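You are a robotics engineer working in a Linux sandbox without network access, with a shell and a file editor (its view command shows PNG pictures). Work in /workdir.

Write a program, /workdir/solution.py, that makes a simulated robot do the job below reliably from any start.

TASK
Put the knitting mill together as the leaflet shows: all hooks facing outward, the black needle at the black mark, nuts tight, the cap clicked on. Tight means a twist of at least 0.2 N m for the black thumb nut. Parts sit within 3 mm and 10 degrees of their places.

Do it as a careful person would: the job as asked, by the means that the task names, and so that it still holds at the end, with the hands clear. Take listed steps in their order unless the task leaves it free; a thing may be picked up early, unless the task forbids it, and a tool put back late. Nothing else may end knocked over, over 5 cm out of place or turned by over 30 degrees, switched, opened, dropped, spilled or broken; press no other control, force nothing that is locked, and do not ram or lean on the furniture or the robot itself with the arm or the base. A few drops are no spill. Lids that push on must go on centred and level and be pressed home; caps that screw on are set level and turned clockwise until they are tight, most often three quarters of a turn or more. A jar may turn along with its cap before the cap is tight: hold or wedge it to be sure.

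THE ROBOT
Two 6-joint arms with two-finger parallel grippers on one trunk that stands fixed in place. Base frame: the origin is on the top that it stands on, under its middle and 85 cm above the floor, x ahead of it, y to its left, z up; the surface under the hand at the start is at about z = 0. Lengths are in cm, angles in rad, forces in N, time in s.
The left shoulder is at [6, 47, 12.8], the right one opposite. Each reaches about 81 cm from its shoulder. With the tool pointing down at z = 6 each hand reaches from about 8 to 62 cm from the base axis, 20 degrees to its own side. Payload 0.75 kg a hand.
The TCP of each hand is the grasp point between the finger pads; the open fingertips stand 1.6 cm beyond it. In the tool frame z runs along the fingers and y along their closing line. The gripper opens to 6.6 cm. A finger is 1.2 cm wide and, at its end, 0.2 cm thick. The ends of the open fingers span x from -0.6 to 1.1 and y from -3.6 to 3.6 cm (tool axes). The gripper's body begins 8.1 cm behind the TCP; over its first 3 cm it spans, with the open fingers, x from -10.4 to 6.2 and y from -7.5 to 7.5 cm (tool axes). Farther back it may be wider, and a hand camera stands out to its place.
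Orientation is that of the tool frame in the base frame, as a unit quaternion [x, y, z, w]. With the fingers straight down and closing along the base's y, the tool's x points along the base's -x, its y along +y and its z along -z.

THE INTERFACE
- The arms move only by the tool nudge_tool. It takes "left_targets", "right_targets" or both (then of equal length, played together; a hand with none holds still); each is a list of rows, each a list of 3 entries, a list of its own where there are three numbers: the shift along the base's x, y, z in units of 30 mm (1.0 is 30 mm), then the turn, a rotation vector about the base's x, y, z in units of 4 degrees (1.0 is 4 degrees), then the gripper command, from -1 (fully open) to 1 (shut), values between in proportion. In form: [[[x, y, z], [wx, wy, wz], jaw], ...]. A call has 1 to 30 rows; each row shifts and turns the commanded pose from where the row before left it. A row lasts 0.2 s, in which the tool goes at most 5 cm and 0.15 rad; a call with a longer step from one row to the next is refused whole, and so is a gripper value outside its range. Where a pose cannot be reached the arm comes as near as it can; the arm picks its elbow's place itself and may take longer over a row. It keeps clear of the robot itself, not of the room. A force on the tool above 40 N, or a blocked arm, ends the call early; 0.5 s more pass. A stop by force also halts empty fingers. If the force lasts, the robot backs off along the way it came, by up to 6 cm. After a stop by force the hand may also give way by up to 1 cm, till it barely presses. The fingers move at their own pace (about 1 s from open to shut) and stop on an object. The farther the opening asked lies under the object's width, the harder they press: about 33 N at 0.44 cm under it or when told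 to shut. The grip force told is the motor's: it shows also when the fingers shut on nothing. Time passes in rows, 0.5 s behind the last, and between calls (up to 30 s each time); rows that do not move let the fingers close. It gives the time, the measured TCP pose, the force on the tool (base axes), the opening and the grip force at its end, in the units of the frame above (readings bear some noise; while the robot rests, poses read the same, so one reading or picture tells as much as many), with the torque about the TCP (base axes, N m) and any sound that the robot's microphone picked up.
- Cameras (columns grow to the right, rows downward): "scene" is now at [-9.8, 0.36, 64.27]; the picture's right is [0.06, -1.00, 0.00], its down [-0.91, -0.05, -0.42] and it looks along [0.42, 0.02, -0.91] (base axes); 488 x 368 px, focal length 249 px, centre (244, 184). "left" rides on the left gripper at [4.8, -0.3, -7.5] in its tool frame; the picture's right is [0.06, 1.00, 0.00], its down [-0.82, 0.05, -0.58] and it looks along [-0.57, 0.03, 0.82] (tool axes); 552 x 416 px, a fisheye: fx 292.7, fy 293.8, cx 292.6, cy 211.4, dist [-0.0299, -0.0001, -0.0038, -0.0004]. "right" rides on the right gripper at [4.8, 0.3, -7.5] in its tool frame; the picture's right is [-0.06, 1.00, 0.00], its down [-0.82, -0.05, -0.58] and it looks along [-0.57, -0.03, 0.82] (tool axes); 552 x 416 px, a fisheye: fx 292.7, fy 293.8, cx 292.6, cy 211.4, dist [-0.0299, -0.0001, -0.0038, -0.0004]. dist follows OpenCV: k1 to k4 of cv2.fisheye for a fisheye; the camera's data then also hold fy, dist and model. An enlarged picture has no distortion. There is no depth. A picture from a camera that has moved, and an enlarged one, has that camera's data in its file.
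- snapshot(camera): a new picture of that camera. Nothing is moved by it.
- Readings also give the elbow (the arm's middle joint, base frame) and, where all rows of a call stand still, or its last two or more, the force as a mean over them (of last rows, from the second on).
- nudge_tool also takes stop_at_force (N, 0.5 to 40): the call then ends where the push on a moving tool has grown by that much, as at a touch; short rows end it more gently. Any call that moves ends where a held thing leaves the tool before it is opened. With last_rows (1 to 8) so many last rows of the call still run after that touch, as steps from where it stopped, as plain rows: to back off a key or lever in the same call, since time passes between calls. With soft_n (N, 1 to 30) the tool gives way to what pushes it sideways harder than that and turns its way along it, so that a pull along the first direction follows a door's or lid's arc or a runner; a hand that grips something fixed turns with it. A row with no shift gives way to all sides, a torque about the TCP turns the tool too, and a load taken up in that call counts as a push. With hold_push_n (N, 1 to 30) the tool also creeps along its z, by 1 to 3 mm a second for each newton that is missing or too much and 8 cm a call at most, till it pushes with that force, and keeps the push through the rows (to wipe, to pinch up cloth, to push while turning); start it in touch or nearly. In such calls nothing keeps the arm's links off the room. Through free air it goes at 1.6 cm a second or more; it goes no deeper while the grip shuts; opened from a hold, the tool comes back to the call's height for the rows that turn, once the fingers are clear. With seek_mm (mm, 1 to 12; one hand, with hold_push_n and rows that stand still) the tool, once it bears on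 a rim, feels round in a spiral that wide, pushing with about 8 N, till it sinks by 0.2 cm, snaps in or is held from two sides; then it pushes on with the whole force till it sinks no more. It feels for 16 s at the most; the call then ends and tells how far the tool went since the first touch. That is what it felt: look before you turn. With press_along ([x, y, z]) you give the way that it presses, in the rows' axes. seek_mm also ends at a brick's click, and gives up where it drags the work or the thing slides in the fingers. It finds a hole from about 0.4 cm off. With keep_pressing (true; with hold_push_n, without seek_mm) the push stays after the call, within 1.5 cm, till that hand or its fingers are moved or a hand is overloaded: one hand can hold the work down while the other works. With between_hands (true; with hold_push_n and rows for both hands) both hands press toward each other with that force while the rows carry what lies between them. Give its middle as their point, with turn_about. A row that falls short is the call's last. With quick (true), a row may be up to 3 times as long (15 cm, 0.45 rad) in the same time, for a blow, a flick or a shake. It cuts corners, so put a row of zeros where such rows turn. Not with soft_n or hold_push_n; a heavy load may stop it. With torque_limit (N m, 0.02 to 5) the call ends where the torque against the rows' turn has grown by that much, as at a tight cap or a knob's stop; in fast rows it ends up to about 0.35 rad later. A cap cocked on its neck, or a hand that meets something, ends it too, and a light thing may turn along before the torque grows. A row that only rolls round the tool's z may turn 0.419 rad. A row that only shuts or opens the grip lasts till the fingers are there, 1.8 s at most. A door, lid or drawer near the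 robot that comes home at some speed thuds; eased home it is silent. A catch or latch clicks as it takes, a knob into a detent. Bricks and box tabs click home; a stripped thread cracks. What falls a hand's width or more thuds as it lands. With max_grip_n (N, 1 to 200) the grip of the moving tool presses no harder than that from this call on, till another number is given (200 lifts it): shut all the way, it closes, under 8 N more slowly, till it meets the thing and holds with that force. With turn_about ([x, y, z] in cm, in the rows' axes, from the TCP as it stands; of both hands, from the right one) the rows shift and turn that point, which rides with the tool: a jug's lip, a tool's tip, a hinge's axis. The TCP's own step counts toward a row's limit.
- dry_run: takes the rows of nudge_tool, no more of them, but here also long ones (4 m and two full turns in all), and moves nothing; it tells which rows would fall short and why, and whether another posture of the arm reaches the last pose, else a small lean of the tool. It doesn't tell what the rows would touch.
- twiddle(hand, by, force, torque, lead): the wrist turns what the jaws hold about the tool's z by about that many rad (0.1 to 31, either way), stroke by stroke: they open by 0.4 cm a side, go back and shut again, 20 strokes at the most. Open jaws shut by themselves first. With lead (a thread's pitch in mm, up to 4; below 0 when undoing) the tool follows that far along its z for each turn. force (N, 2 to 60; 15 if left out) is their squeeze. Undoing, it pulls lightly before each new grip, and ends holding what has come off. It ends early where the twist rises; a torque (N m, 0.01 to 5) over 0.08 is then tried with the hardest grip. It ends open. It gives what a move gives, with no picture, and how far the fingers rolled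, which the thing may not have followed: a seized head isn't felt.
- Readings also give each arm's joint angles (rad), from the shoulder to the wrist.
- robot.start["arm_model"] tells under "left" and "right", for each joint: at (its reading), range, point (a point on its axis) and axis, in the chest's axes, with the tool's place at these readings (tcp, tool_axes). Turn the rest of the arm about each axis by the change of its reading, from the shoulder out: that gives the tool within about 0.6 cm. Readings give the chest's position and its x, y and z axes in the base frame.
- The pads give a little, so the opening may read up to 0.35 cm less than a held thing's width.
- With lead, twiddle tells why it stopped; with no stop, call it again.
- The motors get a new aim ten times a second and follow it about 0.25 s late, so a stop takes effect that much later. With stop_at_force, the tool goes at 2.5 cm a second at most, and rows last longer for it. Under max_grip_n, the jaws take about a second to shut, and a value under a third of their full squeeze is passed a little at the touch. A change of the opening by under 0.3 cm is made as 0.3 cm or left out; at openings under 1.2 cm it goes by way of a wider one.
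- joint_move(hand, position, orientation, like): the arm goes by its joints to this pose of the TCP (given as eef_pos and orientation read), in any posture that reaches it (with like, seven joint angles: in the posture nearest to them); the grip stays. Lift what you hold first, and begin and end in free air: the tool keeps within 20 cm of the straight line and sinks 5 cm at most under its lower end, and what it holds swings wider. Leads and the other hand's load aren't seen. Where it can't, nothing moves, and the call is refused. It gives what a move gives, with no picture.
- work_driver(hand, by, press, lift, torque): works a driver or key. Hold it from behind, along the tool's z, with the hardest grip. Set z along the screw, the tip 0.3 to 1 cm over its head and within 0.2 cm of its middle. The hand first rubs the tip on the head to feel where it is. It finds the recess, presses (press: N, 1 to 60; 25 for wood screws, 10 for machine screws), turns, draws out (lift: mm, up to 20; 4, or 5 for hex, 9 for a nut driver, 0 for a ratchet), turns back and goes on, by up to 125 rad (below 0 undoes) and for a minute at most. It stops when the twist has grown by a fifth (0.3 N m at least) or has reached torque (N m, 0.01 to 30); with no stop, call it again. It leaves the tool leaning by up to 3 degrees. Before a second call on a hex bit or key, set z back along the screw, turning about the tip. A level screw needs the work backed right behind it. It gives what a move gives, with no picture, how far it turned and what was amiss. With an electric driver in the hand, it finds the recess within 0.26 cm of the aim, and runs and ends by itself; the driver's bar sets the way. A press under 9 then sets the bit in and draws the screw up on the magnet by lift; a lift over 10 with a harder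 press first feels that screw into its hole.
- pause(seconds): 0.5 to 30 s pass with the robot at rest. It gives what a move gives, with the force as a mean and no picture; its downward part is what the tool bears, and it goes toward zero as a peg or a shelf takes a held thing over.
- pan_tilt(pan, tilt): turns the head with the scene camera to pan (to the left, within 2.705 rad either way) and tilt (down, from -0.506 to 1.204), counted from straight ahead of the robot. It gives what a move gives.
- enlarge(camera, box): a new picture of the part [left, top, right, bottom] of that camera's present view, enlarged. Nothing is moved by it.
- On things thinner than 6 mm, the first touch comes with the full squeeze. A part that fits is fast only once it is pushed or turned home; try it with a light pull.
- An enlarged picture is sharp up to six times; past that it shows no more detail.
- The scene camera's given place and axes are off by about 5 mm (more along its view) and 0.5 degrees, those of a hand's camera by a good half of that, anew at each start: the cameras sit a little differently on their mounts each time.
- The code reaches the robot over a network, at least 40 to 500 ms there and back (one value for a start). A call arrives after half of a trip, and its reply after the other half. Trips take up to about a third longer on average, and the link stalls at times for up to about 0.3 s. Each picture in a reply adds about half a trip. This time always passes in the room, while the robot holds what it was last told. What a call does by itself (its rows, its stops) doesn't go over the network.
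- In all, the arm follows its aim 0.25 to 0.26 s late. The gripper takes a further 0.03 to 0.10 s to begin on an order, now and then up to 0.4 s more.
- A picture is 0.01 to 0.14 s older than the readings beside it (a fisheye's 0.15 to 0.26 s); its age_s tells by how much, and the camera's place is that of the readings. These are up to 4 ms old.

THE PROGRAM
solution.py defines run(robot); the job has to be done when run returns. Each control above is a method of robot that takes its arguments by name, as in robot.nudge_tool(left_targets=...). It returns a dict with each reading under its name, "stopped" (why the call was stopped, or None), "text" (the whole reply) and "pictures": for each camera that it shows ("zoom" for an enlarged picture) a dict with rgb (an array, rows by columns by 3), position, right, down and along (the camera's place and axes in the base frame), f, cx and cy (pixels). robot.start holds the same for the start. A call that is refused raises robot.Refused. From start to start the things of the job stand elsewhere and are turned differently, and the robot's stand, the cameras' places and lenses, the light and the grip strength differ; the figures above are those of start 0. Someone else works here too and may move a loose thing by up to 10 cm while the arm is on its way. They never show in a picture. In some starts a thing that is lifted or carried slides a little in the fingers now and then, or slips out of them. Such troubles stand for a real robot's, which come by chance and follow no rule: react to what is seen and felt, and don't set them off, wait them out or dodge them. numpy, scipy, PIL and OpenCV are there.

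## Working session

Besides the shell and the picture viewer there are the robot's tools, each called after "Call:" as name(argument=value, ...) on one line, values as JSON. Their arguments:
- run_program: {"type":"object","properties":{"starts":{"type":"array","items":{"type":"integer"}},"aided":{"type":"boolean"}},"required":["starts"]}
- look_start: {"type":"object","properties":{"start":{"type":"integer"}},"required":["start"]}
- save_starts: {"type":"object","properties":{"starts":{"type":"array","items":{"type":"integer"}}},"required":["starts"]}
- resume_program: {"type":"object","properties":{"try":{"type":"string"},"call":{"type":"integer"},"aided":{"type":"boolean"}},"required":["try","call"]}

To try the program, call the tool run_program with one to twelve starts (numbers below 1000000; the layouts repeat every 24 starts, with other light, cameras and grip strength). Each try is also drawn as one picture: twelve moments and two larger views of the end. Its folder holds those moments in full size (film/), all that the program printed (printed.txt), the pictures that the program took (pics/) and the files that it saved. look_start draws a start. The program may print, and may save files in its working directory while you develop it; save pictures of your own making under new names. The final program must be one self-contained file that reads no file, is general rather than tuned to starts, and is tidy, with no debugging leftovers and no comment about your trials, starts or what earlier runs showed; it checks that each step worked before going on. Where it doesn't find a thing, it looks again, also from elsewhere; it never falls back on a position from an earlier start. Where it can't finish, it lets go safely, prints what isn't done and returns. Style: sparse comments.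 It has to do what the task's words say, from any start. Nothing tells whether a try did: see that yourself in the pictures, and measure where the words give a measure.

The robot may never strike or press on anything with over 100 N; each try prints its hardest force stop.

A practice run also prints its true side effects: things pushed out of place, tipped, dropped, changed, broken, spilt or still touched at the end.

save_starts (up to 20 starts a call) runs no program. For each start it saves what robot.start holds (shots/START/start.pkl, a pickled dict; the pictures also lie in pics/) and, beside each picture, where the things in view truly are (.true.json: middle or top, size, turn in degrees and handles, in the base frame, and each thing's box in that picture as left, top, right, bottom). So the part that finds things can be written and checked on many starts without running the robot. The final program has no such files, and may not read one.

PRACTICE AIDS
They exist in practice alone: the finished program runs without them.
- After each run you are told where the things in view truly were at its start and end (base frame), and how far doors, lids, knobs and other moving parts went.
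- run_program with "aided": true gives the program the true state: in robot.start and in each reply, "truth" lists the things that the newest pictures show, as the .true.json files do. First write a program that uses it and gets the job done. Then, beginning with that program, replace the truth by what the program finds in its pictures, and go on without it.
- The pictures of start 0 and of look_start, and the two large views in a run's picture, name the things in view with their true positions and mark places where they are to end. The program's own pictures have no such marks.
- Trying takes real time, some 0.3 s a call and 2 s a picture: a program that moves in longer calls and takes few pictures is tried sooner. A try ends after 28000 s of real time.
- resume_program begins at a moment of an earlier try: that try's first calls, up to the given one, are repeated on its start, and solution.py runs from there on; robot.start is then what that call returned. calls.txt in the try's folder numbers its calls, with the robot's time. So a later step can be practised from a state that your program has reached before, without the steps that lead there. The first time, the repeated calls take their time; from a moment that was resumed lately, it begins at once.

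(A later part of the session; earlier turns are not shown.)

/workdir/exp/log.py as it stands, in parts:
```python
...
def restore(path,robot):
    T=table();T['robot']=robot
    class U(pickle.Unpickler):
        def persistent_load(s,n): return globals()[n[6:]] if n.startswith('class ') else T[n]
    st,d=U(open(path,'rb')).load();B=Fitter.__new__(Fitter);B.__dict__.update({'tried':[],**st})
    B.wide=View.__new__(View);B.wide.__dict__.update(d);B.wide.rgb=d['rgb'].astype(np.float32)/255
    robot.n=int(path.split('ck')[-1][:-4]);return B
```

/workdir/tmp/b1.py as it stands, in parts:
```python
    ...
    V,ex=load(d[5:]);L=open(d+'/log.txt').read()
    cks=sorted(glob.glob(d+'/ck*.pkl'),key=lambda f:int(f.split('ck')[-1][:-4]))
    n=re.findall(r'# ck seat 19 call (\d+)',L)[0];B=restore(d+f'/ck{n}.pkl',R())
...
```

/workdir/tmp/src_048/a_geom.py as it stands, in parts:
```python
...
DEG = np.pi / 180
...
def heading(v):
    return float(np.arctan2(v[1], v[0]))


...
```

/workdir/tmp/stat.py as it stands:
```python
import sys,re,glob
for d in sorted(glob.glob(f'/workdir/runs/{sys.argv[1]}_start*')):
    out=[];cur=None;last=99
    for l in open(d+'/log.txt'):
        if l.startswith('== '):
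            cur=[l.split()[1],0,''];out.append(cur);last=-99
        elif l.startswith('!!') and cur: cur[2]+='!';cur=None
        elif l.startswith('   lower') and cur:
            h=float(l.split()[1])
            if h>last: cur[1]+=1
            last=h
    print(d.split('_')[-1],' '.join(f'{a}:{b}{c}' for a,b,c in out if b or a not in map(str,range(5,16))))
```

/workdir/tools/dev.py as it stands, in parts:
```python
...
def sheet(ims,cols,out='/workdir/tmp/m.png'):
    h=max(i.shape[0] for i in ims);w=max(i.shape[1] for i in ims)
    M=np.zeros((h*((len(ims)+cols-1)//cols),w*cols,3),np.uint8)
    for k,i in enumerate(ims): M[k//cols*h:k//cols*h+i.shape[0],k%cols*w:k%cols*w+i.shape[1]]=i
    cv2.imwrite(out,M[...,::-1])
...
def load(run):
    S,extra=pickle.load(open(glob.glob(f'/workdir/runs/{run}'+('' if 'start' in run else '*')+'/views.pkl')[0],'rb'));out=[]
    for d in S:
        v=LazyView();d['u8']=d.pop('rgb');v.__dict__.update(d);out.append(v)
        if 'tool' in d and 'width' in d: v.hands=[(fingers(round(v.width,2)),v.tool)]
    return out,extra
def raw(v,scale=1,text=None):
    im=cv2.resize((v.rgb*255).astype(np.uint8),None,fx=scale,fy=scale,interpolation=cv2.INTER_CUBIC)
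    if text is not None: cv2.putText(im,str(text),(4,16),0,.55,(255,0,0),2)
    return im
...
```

```bash
cd /workdir && sed -n 220,430p src/h_work.py; cat exp/log.py; cat exp/e22.py; cat exp/e37.py; cat exp/drop.py; cat exp/e33.py | head -10
```

```text
            arm.sink(raised(tool, 0.5), 0.5, 0.08)
            for force in range(0, 80, 4):
                if not arm.go(tool, speed=0.3, free=False, still=3, push=force):
                    break
                say("   press", force, wrel(tool, arm.true()), arm.reply[arm.side + "_wrist_force"])  #D
                if self.clicked() or arm.reply[arm.side + "_wrist_force"][2] > 33 or gap(tool, arm.true())[2] < -0.4:
                    break
            arm.ease()
            arm.go(raised(tool, 2.0), speed=1.0, free=False, still=2)
        if not self.clicked():
            print("The cap was pressed hard but not heard to click.")

    def carry(self, plan):
        """Takes the held piece to the plan's seat; a nut is started on its thread and stays in the fingers."""
        arm, piece, seat = plan.arm, plan.piece, plan.seat
        if piece.part is RED:
            self.sounds.clear()
        piece.T, down = self.insert(plan)
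        self.plan = None
        piece.holder = MILL if seat.T[2, 3] > BOARD + 1 else RACK if seat.entry else None
        piece.seat = seat if seat in SEATS else None
        if piece.part is THUMB_NUT:
            arm.roll(1.5, 0.2)
            arm.ease()
            piece.turned = 1.5
        else:
            self.let_go(arm)
        return down

    def check(self, arm, piece, slack=0.7):
        """Makes sure that a piece is down on its seat and faces the right way; gives its pose as seen."""
        view = self.close_look(arm, piece.part, piece.T)
        starts = [raised(piece.T, z) for z in np.arange(0, piece.seat.entry + 0.3, 0.8)]
        fit = self.standing(view, piece, starts, spread([0.08, 0.08, 0.3], [1.5, 1.5, 3]))
        say("  check %.2f %.2f %.2f" % (fit.score, fit.share, fit.cover), wrel(piece.T, fit.T))  #D
        off = gap(piece.T, fit.T)
        proud = off[2] > slack and piece.part is not YELLOW  # the clamp ring takes that one down
        if fit.cover < 0.3 or proud or abs(off[5]) > 45 * DEG:
            piece.T, piece.sits = fit.T, False
            raise Trouble(f"the {piece.part.name} is not on its seat")
        return fit.T

    def centre_on(self, arm, piece, pad, clearance):
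        """Brings the open fingers round a nut on its stud, pad cm along them and clearance above the lug."""
        T = raised(self.mill @ piece.seat.T, 0.6 * max(0, 1 - piece.turned / THREAD))
        tool = arm.true()
        under = moved(T, gap(T, tool)[:2])
        places = [T, under, *(moved(under, 0.35 * radial(a * DEG)) for a in range(0, 360, 60))]
        starts = [place @ spin(a * DEG) for a in (-10, 0, 10) for place in places]
        fit = best_fit([self.close_look(arm, THUMB_NUT, T)], THUMB_NUT, starts, spread([0.3, 0.3, 0.1], [0.5, 0.5, 15]),
                       self.things(piece))
        say("  centre %.2f %.2f %.2f" % (fit.score, fit.share, fit.cover), wrel(T, fit.T), wrel(tool, fit.T)[:2])  #D
        if fit.share < 0.2:
            raise Trouble("the nut is not on its stud")
        place = [*fit.T[:2, 3], piece.seat.T[2, 3] + 1.5 + clearance]
        goal = hand_pose(place, heading(-tool[:3, 0]) / DEG) @ pose(-pad * X)
        if norm(gap(tool, goal)[:2]) > 0.08 or abs(gap(tool, goal)[2]) > 0.15:
            arm.go(raised(goal, 0.6), speed=1.0)
            arm.sink(goal, 0.3, 0.07, tries=3)
            arm.ease()
        return goal

    def run_down(self, arm, piece):
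        """Turns a nut stroke by stroke until the twist rises or the fingers slide round it."""
        tool = None
        for stroke in range(12):
            arm.grip(4.1)
            look = stroke % 3 == 0 or norm(gap(tool, arm.true())[:3]) > 0.25
            arm.roll(-2.8 - arm.q[5] * arm.spin, still=3 * look)
            if look:
                tool = self.centre_on(arm, piece, 0.0, 0.6)
            width = arm.grip(0, 20)
            if width < 2.3:
                raise Trouble("the nut was missed")
            before, fast = arm.q[5], np.clip(THREAD - 2 - piece.turned, 0, 5.6)
            ran = all(arm.roll(angle, step, torque_limit=limit)
                      for angle, step, limit in ((fast, 0.4, 0.2), (min(5.6 - fast, 3.2), 0.1, 0.12)) if angle > 0.05)
            piece.turned += abs(arm.q[5] - before)
            self.st(arm, "roll %.1f" % piece.turned, tool)  #D
            slid = arm.width < width - 0.04 or norm(gap(tool, arm.true())[:2]) > 0.3
            if not ran or (slid and piece.turned > THREAD - 1):
                return
            arm.drag.append(arm.reply[arm.side + "_torque"][2])
        raise Trouble("the nut does not come to rest on the lug")

    def cinch(self, arm, piece):
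        """Turns a nut on in small steps with the hardest grip; gives the greatest twist that it took."""
        arm.grip(4.1)
        arm.roll(-1.5 - arm.q[5] * arm.spin, still=3)
        tool = self.centre_on(arm, piece, 0.35, 0.35)
        width, torques, twist = arm.grip(0, 200), [], 0.0
        while len(torques) < 30 and twist < TWISTS[0] and arm.width > max(width - 0.06, 2.3):
            arm.roll(0.03, still=3)
            self.st(arm, "fine", tool)  #D
            torques.append(arm.reply[arm.side + "_torque"][2])
            if len(torques) >= 3:
                twist = max(twist, np.mean(torques[-3:]) - np.mean(arm.drag))
            if len(torques) > 9 and twist < 0.07:
                break
        piece.turned += 0.03 * len(torques)
        arm.roll(-0.03)
        say("  twist %.2f drag %.2f" % (twist, np.mean(arm.drag)))  #D
        return twist

    def tighten(self, arm, piece):
        if arm in self.parked:
            arm.jaw = 4.1
            self.travel(arm, hand_pose(put(self.mill @ piece.seat.T, 4 * Z), -70 * arm.sign), but=piece)
        twist = 0.0
        for enough in TWISTS:
            if twist < 0.07:
                self.run_down(arm, piece)
            twist = max(twist, self.cinch(arm, piece))
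            if twist >= enough:
                arm.grip(3.0)
                self.let_go(arm)
                return
        raise Trouble("the nut does not get tight")

    def st(self, arm, tag, tool):  #D
        say("    ", tag, "q6 %.3f lag %.3f" % (arm.q[5], arm.aim[5] - arm.q[5]), wrel(tool, arm.true())[:3], arm.reply[arm.side + "_wrist_force"], arm.reply[arm.side + "_torque"][2], arm.width, sounds(arm))  #D

    def work_on(self, seat):
        """One go at a seat."""
        piece = next((p for p in self.pieces if p.seat is seat and p.sits), None)
        arm = min(self.arms, key=lambda arm: norm(put(self.mill, seat.T[:3, 3]) - arm.points[0]))
        if piece is None:
            plan = self.choose(seat)
            arm, piece = plan.arm, plan.piece
            say("==", SEATS.index(seat), seat.part.name, arm.side, "cost %.2f" % plan.cost, "t", self.robot.t, "call", self.robot.n, "staged" * (plan.seat is not seat), "yaw/lean", [(round(heading(-T[:3, 0]) / DEG), round(180 - tilt(T) / DEG)) for T in (plan.start @ plan.grasp.T, self.mill @ plan.seat.T @ plan.turn @ plan.grasp.T)])  #D
            if not self.take(plan):
                return
            down = self.carry(plan)
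            if plan.seat is not seat:
                return
            piece.sits = True
            if seat.part is not THUMB_NUT:
                self.check(arm, piece, 0.7 if down else SLACK)
        if seat.part is RED:
            self.click_on(arm, piece)
        if seat.part is THUMB_NUT:
            self.tighten(arm, piece)
            self.track_mill()
        piece.home, self.tried = True, []

    def put_back(self):
        """Sets down what a hand still holds where it was taken, and opens the hands."""
        plan = self.plan
        if plan is not None and plan.arm.width > plan.grasp.width - 0.45:
            arm, tool = plan.arm, plan.start @ inv(self.held)
            self.travel(arm, raised(tool, HOVER), put(self.held, plan.piece.part.corners), plan.piece)
            arm.sink(raised(tool, 2.3), 0.5, 0.06, put(self.held, [0 * X]))
            self.lower(arm, plan.start, 1.7, 0)
        self.plan = None
        for arm in self.arms:
            if arm not in self.parked:
                self.let_go(arm)

    def open_seats(self):
        done = [piece.seat for piece in self.pieces if piece.home]
        return [seat for seat in SEATS if seat not in done]

    def take_stock(self):
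        self.put_back()
        self.track_mill()
        self.review()
        self.survey()

    def prepare(self):
        self.find_mill()
        self.survey()
        for arm in self.arms:
            self.calibrate(arm)

    def assemble(self):
        goes, sure = dict.fromkeys(SEATS, 0), True
        while self.open_seats():
            seat = self.open_seats()[0]
            checkpoint(self, SEATS.index(seat))  #D
            goes[seat] += 1 if sure else 0.5
            if goes[seat] > 13:
                raise Trouble(f"the {seat.part.name} could not be fitted")
            try:
                if sure:
                    self.work_on(seat)
                if not sure or not self.open_seats():
                    self.take_stock()
                sure = True
            except Trouble as trouble:
                say("!!", trouble, "t", self.robot.t, "call", self.robot.n, [sounds(a) for a in self.arms])  #D
                self.tried += self.tried[-1:] * 2 * sure
                sure = False


def run(robot):
    fitter = Fitter(robot)
    try:
        fitter.prepare()
        fitter.assemble()
    except Trouble as trouble:
        print(f"Stopped because {trouble}.")
        with contextlib.suppress(Trouble):
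            fitter.put_back()
            fitter.park(*fitter.arms)
    left = [seat.part.name for seat in fitter.open_seats()]
    print("Not fitted: " + ", ".join(left) if left else "The mill is put together.")
import pickle, time
np.set_printoptions(precision=2, suppress=True, linewidth=200)
SAVED=[];LAGLOG=[];LOG=[]
def say(*a):
    LOG.append(' '.join(str(x) for x in a))
def keep(v,tag,a=None,**k):
    if a is not None: k.update(side=a.side,width=a.width)
    d=dict(v.__dict__);d['rgb']=(v.rgb*255).round().astype(np.uint8);d['hands']=[];d.pop('fingers',0);d['tag']=tag;d.update(k);SAVED.append(d);say('   [%d %s]'%(len(SAVED)-1,tag));return v
def dump(extra=None):
    pickle.dump((SAVED,extra),open('views.pkl','wb'));pickle.dump(LAGLOG,open('lag.pkl','wb'));open('log.txt','w').write('\n'.join(LOG)+'\n')
MM=np.r_[[10]*3,[57.3]*3]
def rel(A,Bt):
    D=inv(A)@Bt;return (np.r_[D[:3,3],rotvec(D[:3,:3])]*MM).round(1)
def wrel(A,Bt): return (gap(A,Bt)*MM).round(1)
def sounds(a): return [l[:90] for l in a.reply['text'].split('\n')[0:] if not l.startswith(('left_','right_','chest','head pan','left joints','right joints','t:','stops so far')) and l.strip() and l not in QUIET]
QUIET=set();MOUTH=False
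def brief(r): return ' / '.join(l for l in r['text'].split('\n') if not any(l.startswith(k) for k in ('left_','right_','chest','head pan','left joints','right joints')))
TRUTH={}
class Spy:
    def __init__(s,r): s.r=r;s.n=0;s.t=0
    def __getattr__(s,k):
        f=getattr(s.r,k)
        if k in('start','Refused'): return f
        def g(**a):
            r=f(**a);s.n+=1;s.t=r.get('t',s.t)
            if r.get('truth'):
                TRUTH['now']=r['truth']
            return r
        return g
def truth(name,near=None):
    L=TRUTH.get('now',[]);L=L.get('things',[]) if isinstance(L,dict) else L
    L=[t for t in L if name in t['name']]
    if near is not None: L=sorted(L,key=lambda t:norm(np.array(t['centre'][:2])-near[:2]))[:1]
    return [{k:v for k,v in t.items() if k not in('box',)} for t in L]
def guarded(body,ck=None):
    def run(robot):
        robot=Spy(robot);B=restore(ck,robot) if ck else Fitter(robot)
        try: body(B,robot)
        except Exception:
            import traceback;say(traceback.format_exc());print(traceback.format_exc()[-600:])
        finally: dump(dict(mill=B.mill))
    return run

def table():
    G=globals();T={}
    for k,v in list(G.items()):
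        if isinstance(v,Part):
            T['part '+k]=v
            for i,g in enumerate(v.grasps): T.setdefault('grasp %s %d'%(k,i),g)
    for k in ('MILL','RACK','BLOCK'): T[k]=G[k]
    for i,s in enumerate(SEATS): T['seat %d'%i]=s
    return T
def checkpoint(B,k):
    ids={id(v):n for n,v in table().items()};ids[id(B.robot)]='robot'
    class P(pickle.Pickler):
        def persistent_id(s,o): return ids.get(id(o)) or ('class '+o.__name__ if isinstance(o,type) and globals().get(o.__name__) is o else None)
    wide,B.wide=B.wide,None;d=dict(wide.__dict__);d['rgb']=(wide.rgb*255).astype(np.uint8)
    for a in B.arms: a.whole.rgb=None;a.reply={k:v for k,v in a.reply.items() if k!='pictures'}
    P(open('ck%d.pkl'%B.robot.n,'wb')).dump((B.__dict__,d));B.wide=wide
    say('# ck seat',k,'call',B.robot.n)
def restore(path,robot):
    T=table();T['robot']=robot
    class U(pickle.Unpickler):
        def persistent_load(s,n): return globals()[n[6:]] if n.startswith('class ') else T[n]
    st,d=U(open(path,'rb')).load();B=Fitter.__new__(Fitter);B.__dict__.update({'tried':[],**st})
    B.wide=View.__new__(View);B.wide.__dict__.update(d);B.wide.rgb=d['rgb'].astype(np.float32)/255
    robot.n=int(path.split('ck')[-1][:-4]);return B
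def body(B,robot):
    B.prepare()
    B.assemble()
    say('DONE',len(B.open_seats()),'t',robot.t,'calls',robot.n)
    B.scene();B.scene(B.mill[:3,3]+4*Z,4)
run=guarded(body)
def body(B,robot):
    pc=[p for p in B.pieces if p.part is RED][0];T0=pc.T;tried=list(B.tried)
    for x in (6,8.5,10,11.5,13.2):
        row=[]
        for y in (-9,-6,-4,-2,0,2):
            B.tried=[];pc.T=pose([x,y,B.ground(np.array([[x,y,0.]]))[0]]);n=robot.n
            try:
                p=B.choose(SEATS[17]);T=p.start@p.grasp.T
                row.append('%s%.1f/%d/%d(%d)%s'%(p.arm.side[0],p.cost,heading(-T[:3,0])/DEG,180-tilt(T)/DEG,robot.n-n,'*'*(p.seat is not SEATS[17])))
            except Trouble: row.append('NONE(%d)'%(robot.n-n))
        say('GRID',x,*row)
    pc.T=T0;B.tried=[]
    B.assemble()
    say('DONE',len(B.open_seats()),'t',robot.t,'calls',robot.n)
run=guarded(body,'/workdir/runs/043_start37/ck801.pkl')
TRAVEL=Fitter.travel
def dropping(self,arm,end,load=None,but=None):
    if load is not None and self.plan is not None and DROPS.get(self.plan.piece.part.name):
        s=DROPS[self.plan.piece.part.name].pop(0)
        self.park(*(o for o in self.arms if o is not arm));self.parked.discard(arm)
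        a,b,_=self.route(arm,arm.true(),end,load,but)
        T=moved(a,gap(a,b)*s);arm.fly(a,T);say('== DROP',s,put(T@self.held,self.plan.piece.part.middle))
        arm.grip(min(OPEN,arm.width+0.6));arm.grip(0)
        raise Trouble('dropped')
    return TRAVEL(self,arm,end,load,but)
Fitter.travel=dropping
Fitter.open_seats=lambda self:[s for s in WANT if s not in [p.seat for p in self.pieces if p.home]]
def body(B,robot):
    setup(int(abs(robot.start['left_eef_pos'][0])*100))
    B.prepare()
    B.assemble()
    say('DONE',len(B.open_seats()),'t',robot.t,'calls',robot.n)
    B.scene();B.scene(B.mill[:3,3]+4*Z,4)
run=guarded(body)
WANT=SEATS[:1];DROPS={}
def setup(k): DROPS[YELLOW.name]=[(0.2,0.35,0.5,0.65,0.8)[k%5]]
TRAVEL=Fitter.travel
def dropping(self,arm,end,load=None,but=None):
    if load is not None and self.plan is not None and DROPS.get(self.plan.piece.part.name):
        s=DROPS[self.plan.piece.part.name].pop(0)
        self.park(*(o for o in self.arms if o is not arm));self.parked.discard(arm)
        a,b,_=self.route(arm,arm.true(),end,load,but)
        T=moved(a,gap(a,b)*s);arm.fly(a,T);say('== DROP',s,put(T@self.held,self.plan.piece.part.middle))
        arm.grip(min(OPEN,arm.width+0.6));arm.grip(0)
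```

```bash
cd /workdir && cat tools/dev.py; cat tmp/b2.py; cat tmp/c2.py; grep -n -A60 '^== 16' runs/048_start79/log.txt | cut -c1-220 | head -120
```

```text
import pickle,sys,glob,json
from scipy.optimize import least_squares
LAGLOG=[];MOUTH=False
def say(*a): print(*a)
def keep(v,*a,**k): return v
def rel(A,Bt):
    D=inv(A)@Bt;return (np.r_[D[:3,3],rotvec(D[:3,:3])]*np.r_[[10]*3,[57.3]*3]).round(1)
def wrel(A,Bt): return (gap(A,Bt)*np.r_[[10]*3,[57.3]*3]).round(1)
for f in sorted(glob.glob('/workdir/src/*.py')): exec(open(f).read())
np.set_printoptions(precision=3, suppress=True, linewidth=200)
def oldviews(path):
    L=pickle.load(open(path,'rb'));out=[];last=None
    for n,k,r in L:
        if 'left_eef_pos' in r: last=r
        if n in('snapshot','enlarge'):
            c=View(list(r['pictures'].values())[0]);c.name=k['camera'];c.r=last;c.zoom=n=='enlarge';c.hands=[];out.append(c)
    return L,out
def overlay(view,things,scale=3,box=None,fit=None):
    im=cv2.resize((view.rgb*255).clip(0,255).astype(np.uint8),None,fx=scale,fy=scale,interpolation=cv2.INTER_CUBIC)
    for i,(s,T) in enumerate(things):
        _,uv,*_=contour(view,s,T,view.hands+things[:i]+things[i+1:])
        for u in (uv+.5)*scale-.5: cv2.circle(im,tuple(np.round(u*16).astype(int)),10,(0,0,255),-1,cv2.LINE_AA,4)
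    if box is not None: im=im[int(box[1]*scale):int(box[3]*scale),int(box[0]*scale):int(box[2]*scale)]
    return im
def sheet(ims,cols,out='/workdir/tmp/m.png'):
    h=max(i.shape[0] for i in ims);w=max(i.shape[1] for i in ims)
    M=np.zeros((h*((len(ims)+cols-1)//cols),w*cols,3),np.uint8)
    for k,i in enumerate(ims): M[k//cols*h:k//cols*h+i.shape[0],k%cols*w:k%cols*w+i.shape[1]]=i
    cv2.imwrite(out,M[...,::-1])
def ortho(view,z,xr,yr,res=40):
    xx,yy=np.meshgrid(np.arange(xr[1],xr[0],-1/res),np.arange(yr[1],yr[0],-1/res),indexing='ij')
    im=(view.sample(view.project(np.stack([xx,yy,0*xx+z],-1)))*255).astype(np.uint8)
    for x in range(int(np.ceil(xr[0])),int(xr[1])+1):
        for y in range(int(np.ceil(yr[0])),int(yr[1])+1):
            cv2.circle(im,(int((yr[1]-y)*res),int((xr[1]-x)*res)),1,(0,0,255),-1)
    return im
def allsolids(shape): return [x for s in shape for x in [s]+list(s.holes)]
def refine(build,par,obs,fixed=(),rounds=3,reach=3,sig=0.3,quiet=False):
    """obs: list of dict(views,T,prior,others); build(par)->shape"""
    names=[k for k in par if k not in fixed];par=dict(par);par0=dict(par)
    for it in range(rounds):
        shape=build(par);S=allsolids(shape);C=np.concatenate([s.corners for s in S])
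        dC=np.array([(np.concatenate([s.corners for s in allsolids(build({**par,k:par[k]+1e-3}))])-C)/1e-3 for k in names])
        PP=[];DD=[];o0=0
        for s in S:
            n=len(s.corners)
            for P,run in s.edges[:,:2]:
                v=s.corners-P;t=v@unit(run);on=np.linalg.norm(v-t[:,None]*unit(run),axis=1)<1e-4
                i=np.where(on&(t<0),t,-1e9).argmax();j=np.where(on&(t>0),t,1e9).argmin();w=-t[i]/(t[j]-t[i])
                PP.append(P);DD.append((1-w)*dC[:,o0+i]+w*dC[:,o0+j])
            o0+=n
        from scipy.spatial import cKDTree
        tree=cKDTree(PP);DD=np.array(DD);n=len(names)+1
        H=np.diag([sig**-2]*(n-1)+[1.]);g=np.r_[[(par0[k]-par[k])/sig**2 for k in names],0];e2=0;ws=0
        for o in obs:
            o.setdefault('T0',o['T'])
            f=Fit(o['views'],shape,o['T0'],o['prior'],o.get('others',()),reaches=(reach+2,reach,reach),start=o['T']);o['T']=f.T;o['fit']=f
            if not hasattr(f,'found'): continue
            J=[];M=[];W=[]
            for view,local,target,normal,w,con in f.found:
                P=put(f.T,local);uv=view.project(P)
                G=1e3*np.stack([((view.project(P+1e-3*e)-uv)*normal).sum(1) for e in np.eye(3)],1)
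                D=DD[tree.query(local)[1]]@f.T[:3,:3].T
                J.append(np.c_[np.einsum('nkj,nj->nk',D,G),con,G,np.cross(P-f.T[:3,3],G)]);m=((target-uv)*normal).sum(1)
                M.append(m);W.append(w/(1+(m/(reach/2.5))**2)**2)
            J=np.concatenate(J);M=np.concatenate(M);W=np.concatenate(W)
            A=J.T@(J*W[:,None]);b=J.T@(M*W);A[n:,n:]+=o['prior'];b[n:]+=o['prior']@gap(f.T,o['T0'])
            K=A[:n,n:]@np.linalg.inv(A[n:,n:]);H+=A[:n,:n]-K@A[n:,:n];g+=b[:n]-K@b[n:];e2+=W@M**2;ws+=W.sum()
        d=np.linalg.solve(H,g)
        for k,x in zip(names,d): par[k]+=x
        if not quiet: print('round',it,'rms %.3f'%np.sqrt(e2/ws),'bias px %.2f'%d[-1],'step %.3f'%abs(d[:-1]).max())
    sd=np.sqrt(np.diag(np.linalg.inv(H)))
    print(', '.join('%s=%.3f(%.0f)'%(k,par[k],1000*s) for k,s in zip(names,sd)))
    return par
class LazyView(View):
    def __init__(s): pass
    def __getattr__(s,k):
        if k=='rgb':
            s.rgb=s.u8.astype(np.float32)/255;return s.rgb
        raise AttributeError(k)
def load(run):
    S,extra=pickle.load(open(glob.glob(f'/workdir/runs/{run}'+('' if 'start' in run else '*')+'/views.pkl')[0],'rb'));out=[]
    for d in S:
        v=LazyView();d['u8']=d.pop('rgb');v.__dict__.update(d);out.append(v)
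        if 'tool' in d and 'width' in d: v.hands=[(fingers(round(v.width,2)),v.tool)]
    return out,extra
def raw(v,scale=1,text=None):
    im=cv2.resize((v.rgb*255).astype(np.uint8),None,fx=scale,fy=scale,interpolation=cv2.INTER_CUBIC)
    if text is not None: cv2.putText(im,str(text),(4,16),0,.55,(255,0,0),2)
    return im
class Par(dict): __getattr__=dict.__getitem__
def wire(view,things,scale=1,box=None,hidden=False,col=(0,0,255)):
    im=cv2.resize((view.rgb*255).clip(0,255).astype(np.uint8),None,fx=scale,fy=scale,interpolation=cv2.INTER_CUBIC)
    eye=view.T[:3,3]
    for shape,T in things:
        for s in shape:
            e=put(inv(T),eye);fr=(s.edges[:,2:]*(e-s.edges[:,0])[:,None]).sum(-1)>0
            sharp=(s.edges[:,2]*s.edges[:,3]).sum(1)<.8
            P=put(T,np.concatenate([s.edges[(fr[:,0]!=fr[:,1])|(sharp&fr.any(1))][:,0],s.rims[:,0]]))
            d,_=cast(things,eye,unit(P-eye));ok=(d>np.linalg.norm(P-eye,axis=1)-.1)|hidden
            uv=view.project(P[ok]);uv=uv[view.shows(uv,0)]
            for u in (uv+.5)*scale-.5: cv2.circle(im,tuple(np.round(u*16).astype(int)),12,col,-1,cv2.LINE_AA,4)
    if box is not None: im=im[int(box[1]*scale):int(box[3]*scale),int(box[0]*scale):int(box[2]*scale)]
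    return im
def triang(pairs):
    A=np.zeros((3,3));b=np.zeros(3)
    for v,uv in pairs:
        d=v.rays(np.array(uv,float));M=np.eye(3)-np.outer(d,d);A+=M;b+=M@v.T[:3,3]
    P=np.linalg.solve(A,b)
    return P,[round(norm(v.project(P)-uv),1) for v,uv in pairs]
def crop(v,P,half,size=360,text=None,things=None):
    u=v.project(np.array(P,float));r=half*v.f[0]/norm(v.T[:3,3]-P);s=size/(2*r)
    im=wire(v,things or [],s)
    M=np.array([[1,0,-(u[0]+.5-r)*s],[0,1,-(u[1]+.5-r)*s]]);im=cv2.warpAffine(im,M.round(),(size,size))
    if text is not None: cv2.putText(im,str(text),(4,16),0,.55,(255,0,0),2)
    return im
def uncrop(v,P,half,size,xy):
    u=v.project(np.array(P,float));r=half*v.f[0]/norm(v.T[:3,3]-P);s=size/(2*r)
    o=np.round(-(u+.5-r)*s);return (np.array(xy)-o+.5)/s-.5
def sens(build,par,names):
    from scipy.spatial import cKDTree
    shape=build(par);S=allsolids(shape);C=np.concatenate([s.corners for s in S])
    dC=np.array([(np.concatenate([s.corners for s in allsolids(build({**par,k:par[k]+1e-3}))])-C)/1e-3 for k in names])
    PP=[];DD=[];o0=0
    for s in S:
        for P,run in s.edges[:,:2]:
            v=s.corners-P;t=v@unit(run);on=np.linalg.norm(v-t[:,None]*unit(run),axis=1)<1e-4
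            i=np.where(on&(t<0),t,-1e9).argmax();j=np.where(on&(t>0),t,1e9).argmin();w=-t[i]/(t[j]-t[i])
            PP.append(P);DD.append((1-w)*dC[:,o0+i]+w*dC[:,o0+j])
        o0+=len(s.corners)
    return shape,cKDTree(PP),np.array(DD)
def refine_fixed(build,par,views,sig={},rounds=(12,8,5,3,2),others=lambda v:[]):
    """build(par,view)->shape in the views' frame"""
    names=[k for k in par if sig.get(k,.3)>0];par=dict(par);par0=dict(par);sg=np.array([sig.get(k,.3) for k in names])
    for reach in rounds:
        J=[];M=[];W=[]
        for v in views:
            shape,tree,DD=sens(lambda p:build(Par(p),v),par,names)
            P,uv,normal,own,beyond=contour(v,shape,np.eye(4),others(v))
            if not len(uv): continue
            m,w,con=find_edges(v,uv,normal,own,beyond,reach)
            G=1e3*np.stack([((v.project(P+1e-3*e)-uv)*normal).sum(1) for e in np.eye(3)],1)
            J.append(np.c_[np.einsum('nkj,nj->nk',DD[tree.query(P)[1]],G),con*(v.dist is None),con*(v.dist is not None)]);M.append(m);W.append(w)
        J,M,W=map(np.concatenate,(J,M,W));d=np.zeros(J.shape[1])
        for sc in (reach,reach/2,reach/3):
            w=W/(1+((M-J@d)/sc)**2)**2
            H=J.T@(J*w[:,None])+np.diag(np.r_[sg**-2,4,4]);d=np.linalg.solve(H,J.T@(M*w)+np.r_[[par0[k]-par[k] for k in names]/sg**2,0,0])
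        for k,x in zip(names,d): par[k]+=x
        print('reach',reach,'share %.2f'%(w.sum()/len(w)),'rms %.2f'%np.sqrt(w@(M-J@d)**2/w.sum()),'bloom',d[-2:])
    print(', '.join('%s=%.3f(%.0f)'%(k,par[k],1000*s) for k,s in zip(names,np.sqrt(np.diag(np.linalg.inv(H))))))
    return par
exec(open('tools/dev.py').read())
import os,re
src=open('/workdir/exp/log.py').read();exec(src[src.index('def table'):src.index('def checkpoint')]);exec(src[src.index('def restore'):])
class R: n=0
def say(*a): pass
for d in ('runs/047_start65','runs/047_start73','runs/047_start60','runs/046_start61'):
    V,ex=load(d[5:]);L=open(d+'/log.txt').read()
    out=[]
    for k,n,i in re.findall(r'# ck seat (\d+) call (\d+)\n== \d+ blue needle.*\n   \[(\d+) blue needle\]',L)[:11]:
        B=restore(d+f'/ck{n}.pkl',R());v=V[int(i)]
        pc=min((p for p in B.pieces if p.part is BLUE),key=lambda p:norm(p.T[:3,3]-v.T0[:3,3]))
        if pc.holder is not RACK: continue
        pr=spread([0.12, 0.12, 0.05], [0.7, 0.7, 2], pivot=6 * Z)
        f=B.standing(v,pc,[v.T0],pr);s='%.2f/%.2f/%.2f'%(f.score,f.share,f.cover)
        for side in(1,-1):
            T=v.T0@pose([0,3.6*side,0])
            if any(norm(put(H,[0,y,0])-T[:3,3])<.5 for sh,H in B.holders if sh is RACK for y in RACK_HOLES) and all(norm(p.T[:3,3]-T[:3,3])>1 for p in B.pieces):
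                g=B.standing(v,Piece(BLUE,T,RACK),[T],pr);s+=' (none %.2f/%.2f/%.2f)'%(g.score,g.share,g.cover)
        out.append(s)
    print(d,' '.join(out))
exec(open('/workdir/tools/dev.py').read())
src=open('/workdir/exp/log.py').read();exec(src[src.index('def table'):src.index('def checkpoint')]);exec(src[src.index('def restore'):])
class R: n=0
B=restore('runs/046_start58/ck587.pkl',R());pc=[p for p in B.pieces if p.part is RED][0]
V,_=load('046_start58')
for i in range(106,111):
    v=V[i];B.close_look=lambda *a,**k:v
    T=B.inspect(B.arms[1],pc,v.T0);print(i,T[:3,3],tilt(T)/DEG)
ims=[]
for i in (106,108,109):
    v=V[i];oth=B.things(pc)
    T=pose([11.85,-5.97,0.9])
    f=best_fit([v],RED,[T],spread([0.5,0.5,0.05],[0.7,0.7,.1],pivot=RED.middle),oth);print(i,f.score,f.share,f.cover,f.T[:3,3])
    ims.append(crop(v,put(f.T,RED.middle),1.6,420,i,[(CAP,f.T)]))
sheet(ims,3)
509:== 16 white crank wheel right cost 0.45 t 992.5 call 553  yaw/lean [(31, 0), (28, 0)]
510-   [100 white crank wheel]
511-  leaning 0.82 against 0.84
512-  inspect 0.84 0.63 0.85 [ 0.9 -0.1 -1.6 -0.2  0.2 -0.1]
513-    sink 0.9 [[-0.8, -0.4, 10.0]] [-0.2  0.1 -0.2]
514-    sink 0.0 [[-0.7, -0.0, 0.1]] [-0.2  0.1 -0.2]
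515-  at grasp [ 0.2 -1.  -1.5 -0.2 -0.2  0. ]
516-  width 5.23 [-0.  -1.2 -1.7 -0.2 -0.2  0. ]
517-!! the right arm was stopped on its way: stopped in row 9 (right hand): the held thing left the tool; the commanded pose is now the measured one t 1015.2 call 562 [[], ['stopped in row 9 (right hand): the held thing 
518-# ck seat 16 call 562
519-   [101 scene]
520-   [102 scene]
521-  track 0.71 [-0.  0.  0. -0.  0. -0.]
522-   [103 scene]
523-  review blue needle 0.45 0.42 [-0.  -0.  -0.  -0.3 -0.1  0.1]
524-  review blue needle 0.77 0.62 [-0.3 -0.4 -0.3  0.1 -0.8  0. ]
525-  review black needle 0.96 0.45 [-0.7 -0.  -0.3  0.3 -1.1 -0.5]
526-  review blue needle 0.87 0.60 [-0.2  0.3 -0.1  0.4 -0.3  0.1]
527-  review blue needle 0.91 0.55 [-0.3  0.1 -0.2 -0.3 -0.5  0.1]
528-  review blue needle 0.78 0.52 [-0.4  0.1 -0.3  0.  -0.9  0.2]
529-  review blue needle 0.78 0.54 [-0.4 -0.2 -0.2  0.  -0.8 -0.3]
530-  review blue needle 0.88 0.61 [-0.4 -0.1 -0.2  0.  -0.6 -0.1]
531-  review blue needle 0.90 0.66 [-0.4 -0.2 -0.3 -0.3 -0.4  0.1]
532-  review blue needle 0.65 0.57 [-0.3  0.3 -0.2 -0.4 -0.3  0.2]
533-  review blue needle 0.53 0.50 [ 0.1  0.4  0.   0.2  0.1 -0.1]
534-  review blue needle 0.51 0.58 [-0.   0.7 -0.   0.   0.   0. ]
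535-  review yellow gear ring 0.45 0.36 [ 1.   0.4  0.4 -0.5  0.7  0.2]
536-  review teal clamp ring 0.63 0.59 [ 0.1  1.2 -0.8 -0.5 -1.2  0.2]
537-  review black thumb nut 0.90 0.82 [-0.2 -1.2 -0.2  0.4  0.2 -0.1]
538-  review black thumb nut 0.87 0.78 [-0.2  0.3 -0.  -0.2 -0.1 -0.3]
539-   [104 scene]
540-  rack 0.81 [ 11.18 -22.95] 
541-   [105 scene]
542-  rack 0.74 [11.23 23.42] 
543-   [106 scene]
544-   [107 scene]
545-   [108 scene]
546-   [109 scene]
547-   [110 scene]
548-  spot red cap 0.96 [  3.55 -11.44   1.07]
549-   [111 scene]
550-   [112 scene]
551-  spot orange row counter 0.31 [19.05 -3.76  3.35]
552-   [113 scene]
553-  spot green yarn guide 0.90 [24.48 15.47  1.49]
554-red cap [  35.8 -121.5    8.4   70.2   67.3   67.5]
555-green yarn guide [280.7 128.3  15.4 -77.4 -54.9  54.1]
556-# ck seat 16 call 579
557-   [114 scene]
558-   [115 scene]
559-  spot white crank wheel 0.29 [9.09 1.29 4.79]
560-  spot white crank wheel 0.23 [10.73  2.12  4.15]
561-   [116 scene]
562-  spot white crank wheel 0.29 [9.11 1.36 4.82]
563-  spot white crank wheel 0.21 [10.83  2.21  4.18]
564-   [117 scene]
565-  spot white crank wheel 0.29 [9.   1.34 4.93]
566-  spot white crank wheel 0.23 [10.72  2.12  4.14]
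567-   [118 scene]
568-  spot white crank wheel 0.29 [9.27 1.15 4.43]
569-  spot white crank wheel 0.23 [10.81  2.07  4.17]
```

```bash
cd /workdir && cat > tmp/d1.py <<'E'
exec(open('/workdir/tools/dev.py').read())
V,_=load('048_start79')
sheet([raw(V[i],1.2,i) for i in (100,101,114,115)],2)
E
python3 tmp/d1.py; ls runs/048_start79 runs/048_start79/film; cat runs/048_start79/printed.txt | head -30; sed -n 550,566p runs/048_start79/calls.txt | cut -c1-250
```

```text
runs/048_start79:
calls.txt
ck1015.pkl
ck1033.pkl
ck1128.pkl
ck1145.pkl
ck1241.pkl
ck1257.pkl
ck1351.pkl
ck1368.pkl
ck1464.pkl
ck182.pkl
ck261.pkl
ck284.pkl
ck309.pkl
ck334.pkl
ck355.pkl
ck381.pkl
ck406.pkl
ck433.pkl
ck461.pkl
ck484.pkl
ck49.pkl
ck506.pkl
ck527.pkl
ck552.pkl
ck562.pkl
ck579.pkl
ck674.pkl
ck69.pkl
ck692.pkl
ck785.pkl
ck803.pkl
ck902.pkl
ck919.pkl
ck92.pkl
film
film.png
lag.pkl
log.txt
pics
printed.txt
solution.py
views.pkl

runs/048_start79/film:
00_0s.png
01_64s.png
02_167s.png
03_335s.png
04_590s.png
05_818s.png
06_1012s.png
07_1272s.png
08_1671s.png
09_1968s.png
10_2284s.png
11_2526s.png
Traceback (most recent call last):
  File "solution.py", line 1927, in run
    try: body(B,robot)
         ~~~~^^^^^^^^^
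  File "solution.py", line 1959, in body
    B.assemble()
    ~~~~~~~~~~^^
  File "solution.py", line 1865, in assemble
    raise Trouble(f"the {seat.part.name} could not be fitted")
<run_path>.Trouble: the white crank wheel could not be fitted

550 990.6 s nudge_tool
551 992.5 s nudge_tool
552 992.7 s enlarge
553 993.7 s dry_run
554 997.7 s nudge_tool
555 1002.6 s nudge_tool
556 1002.8 s enlarge
557 1005.3 s nudge_tool
558 1006.8 s nudge_tool
559 1008.3 s nudge_tool
560 1010.1 s nudge_tool
561 1012.1 s nudge_tool
562 1015.2 s nudge_tool
563 1016.3 s nudge_tool
564 1017.5 s nudge_tool
565 1019.4 s nudge_tool
566 1022.9 s nudge_tool
```

View /workdir/tmp/m.png

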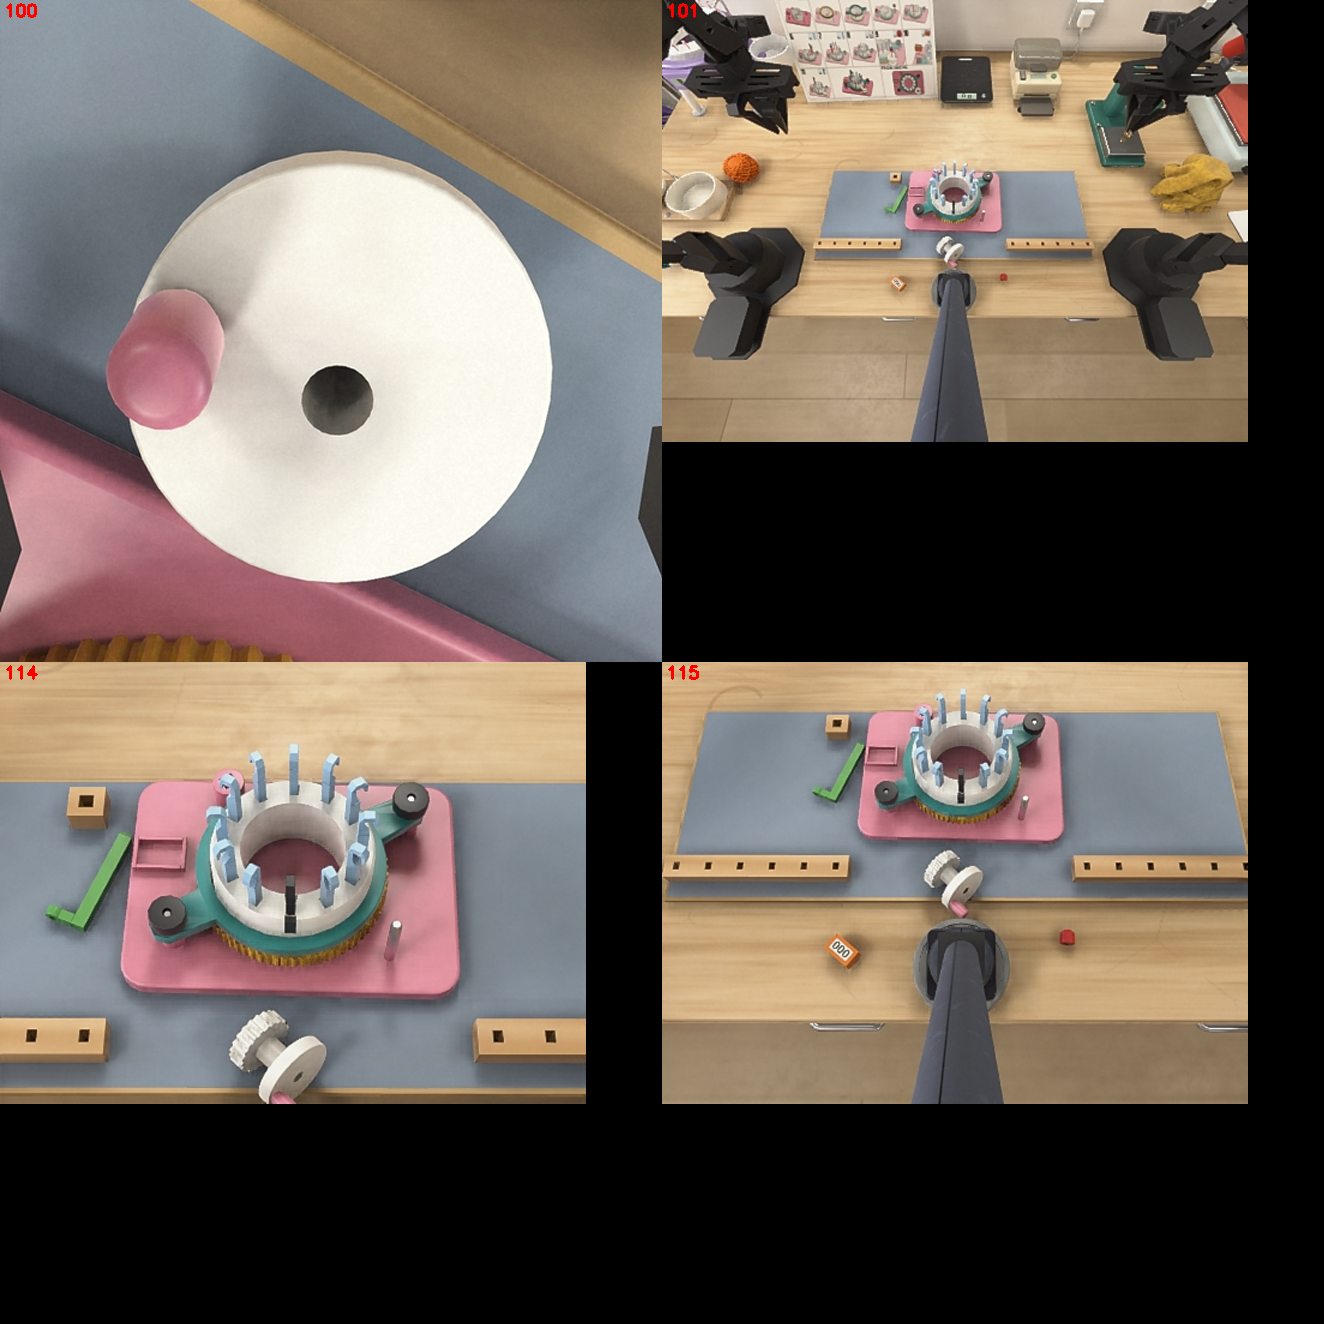

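```bash
cd /workdir && cat > tmp/d2.py <<'E'
exec(open('/workdir/tools/dev.py').read())
import os
src=open('/workdir/exp/log.py').read();exec(src[src.index('def table'):src.index('def checkpoint')]);exec(src[src.index('def restore'):])
class R: n=0
for d in sorted(glob.glob('runs/04[78]_start*')):
    ck=sorted(glob.glob(d+'/ck*.pkl'),key=lambda s:int(s.split('ck')[-1][:-4]))[0]
    B=restore(ck,R());b=B.board[0][0].corners
    print(d,B.mill[:2,3],'%.1f'%(heading(B.mill[:3,0])/DEG),b.min(0)[:2],b.max(0)[:2])
E
python3 tmp/d2.py; cat tools/sub.py; cat tmp/sum.sh
```

```text
runs/047_start51 [24.254  0.239] -0.2 [-15.89  -33.865] [ 9.911 33.331]
runs/047_start60 [24.645  0.385] 0.5 [-16.287 -33.955] [ 9.816 33.776]
runs/047_start62 [24.352  0.682] -0.2 [-15.981 -34.273] [ 9.804 33.922]
runs/047_start63 [23.499  0.218] 0.0 [-16.102 -33.817] [ 9.609 33.385]
runs/047_start64 [24.036 -0.226] -0.1 [-16.159 -33.89 ] [ 9.607 33.31 ]
runs/047_start65 [24.182  0.106] -0.4 [-16.228 -33.761] [ 9.771 33.288]
runs/047_start66 [23.929 -0.176] 0.0 [-16.036 -33.922] [ 9.656 33.782]
runs/047_start67 [24.167 -0.412] 0.1 [-16.268 -34.191] [ 9.9   33.528]
runs/047_start72 [23.673 -0.303] 0.3 [-15.816 -34.305] [ 9.832 33.94 ]
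runs/047_start73 [25.048 -0.118] -0.3 [-16.201 -34.02 ] [10.155 33.69 ]
runs/047_start74 [24.543  0.105] 0.1 [-16.157 -33.701] [10.037 34.005]
runs/047_start75 [23.882 -0.387] 0.1 [-15.992 -34.216] [ 9.746 32.998]
runs/048_start76 [23.979  0.231] 0.5 [-16.173 -33.802] [ 9.966 33.937]
runs/048_start77 [23.665 -0.092] 0.1 [-16.275 -34.003] [ 9.915 33.701]
runs/048_start78 [23.792 -0.272] 0.3 [-15.93  -34.335] [30.77  33.907]
runs/048_start79 [23.878  0.223] -0.1 [-15.995 -33.835] [ 9.754 33.865]
runs/048_start80 [24.14  -0.636] -0.0 [-16.244 -33.968] [ 9.968 33.735]
runs/048_start81 [23.718 -0.556] -0.2 [-16.289 -34.071] [ 9.952 33.622]
runs/048_start82 [24.113 -0.124] 0.1 [-16.234 -33.968] [ 9.952 33.74 ]
runs/048_start83 [23.085 -0.304] 0.6 [-16.235 -33.762] [ 9.844 33.967]
runs/048_start84 [24.171 -0.097] -0.2 [-16.295 -34.02 ] [ 9.978 33.687]
runs/048_start85 [24.447  1.205] 0.6 [-16.134 -33.784] [ 9.991 33.324]
runs/048_start86 [24.768  0.74 ] 0.5 [-15.941 -33.811] [ 9.676 33.927]
runs/048_start87 [23.797 -0.189] -0.3 [-15.946 -33.947] [ 9.894 33.243]
def sub(f,*pairs):
    s=open(f).read()
    for a,b in zip(pairs[::2],pairs[1::2]):
        assert s.count(a)==1,(f,a,s.count(a))
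        s=s.replace(a,b)
    open(f,'w').write(s)
#!/bin/bash
cd /workdir; python3 tmp/stat.py $1 | sed -E 's/ [0-9]+:1( |$)/ /g; s/ [0-9]+:1( |$)/ /g; s/ [0-9]+:1( |$)/ /g'
for d in runs/$1_start*; do echo "--- $d $(grep twist $d/log.txt | awk '{printf $2" "}') $(grep HEARD $d/log.txt | awk '{printf $2" "}') $(grep DONE $d/log.txt)"; grep -E '^!!|Error' $d/log.txt | cut -c1-150 | head -${2:-8}; done
```

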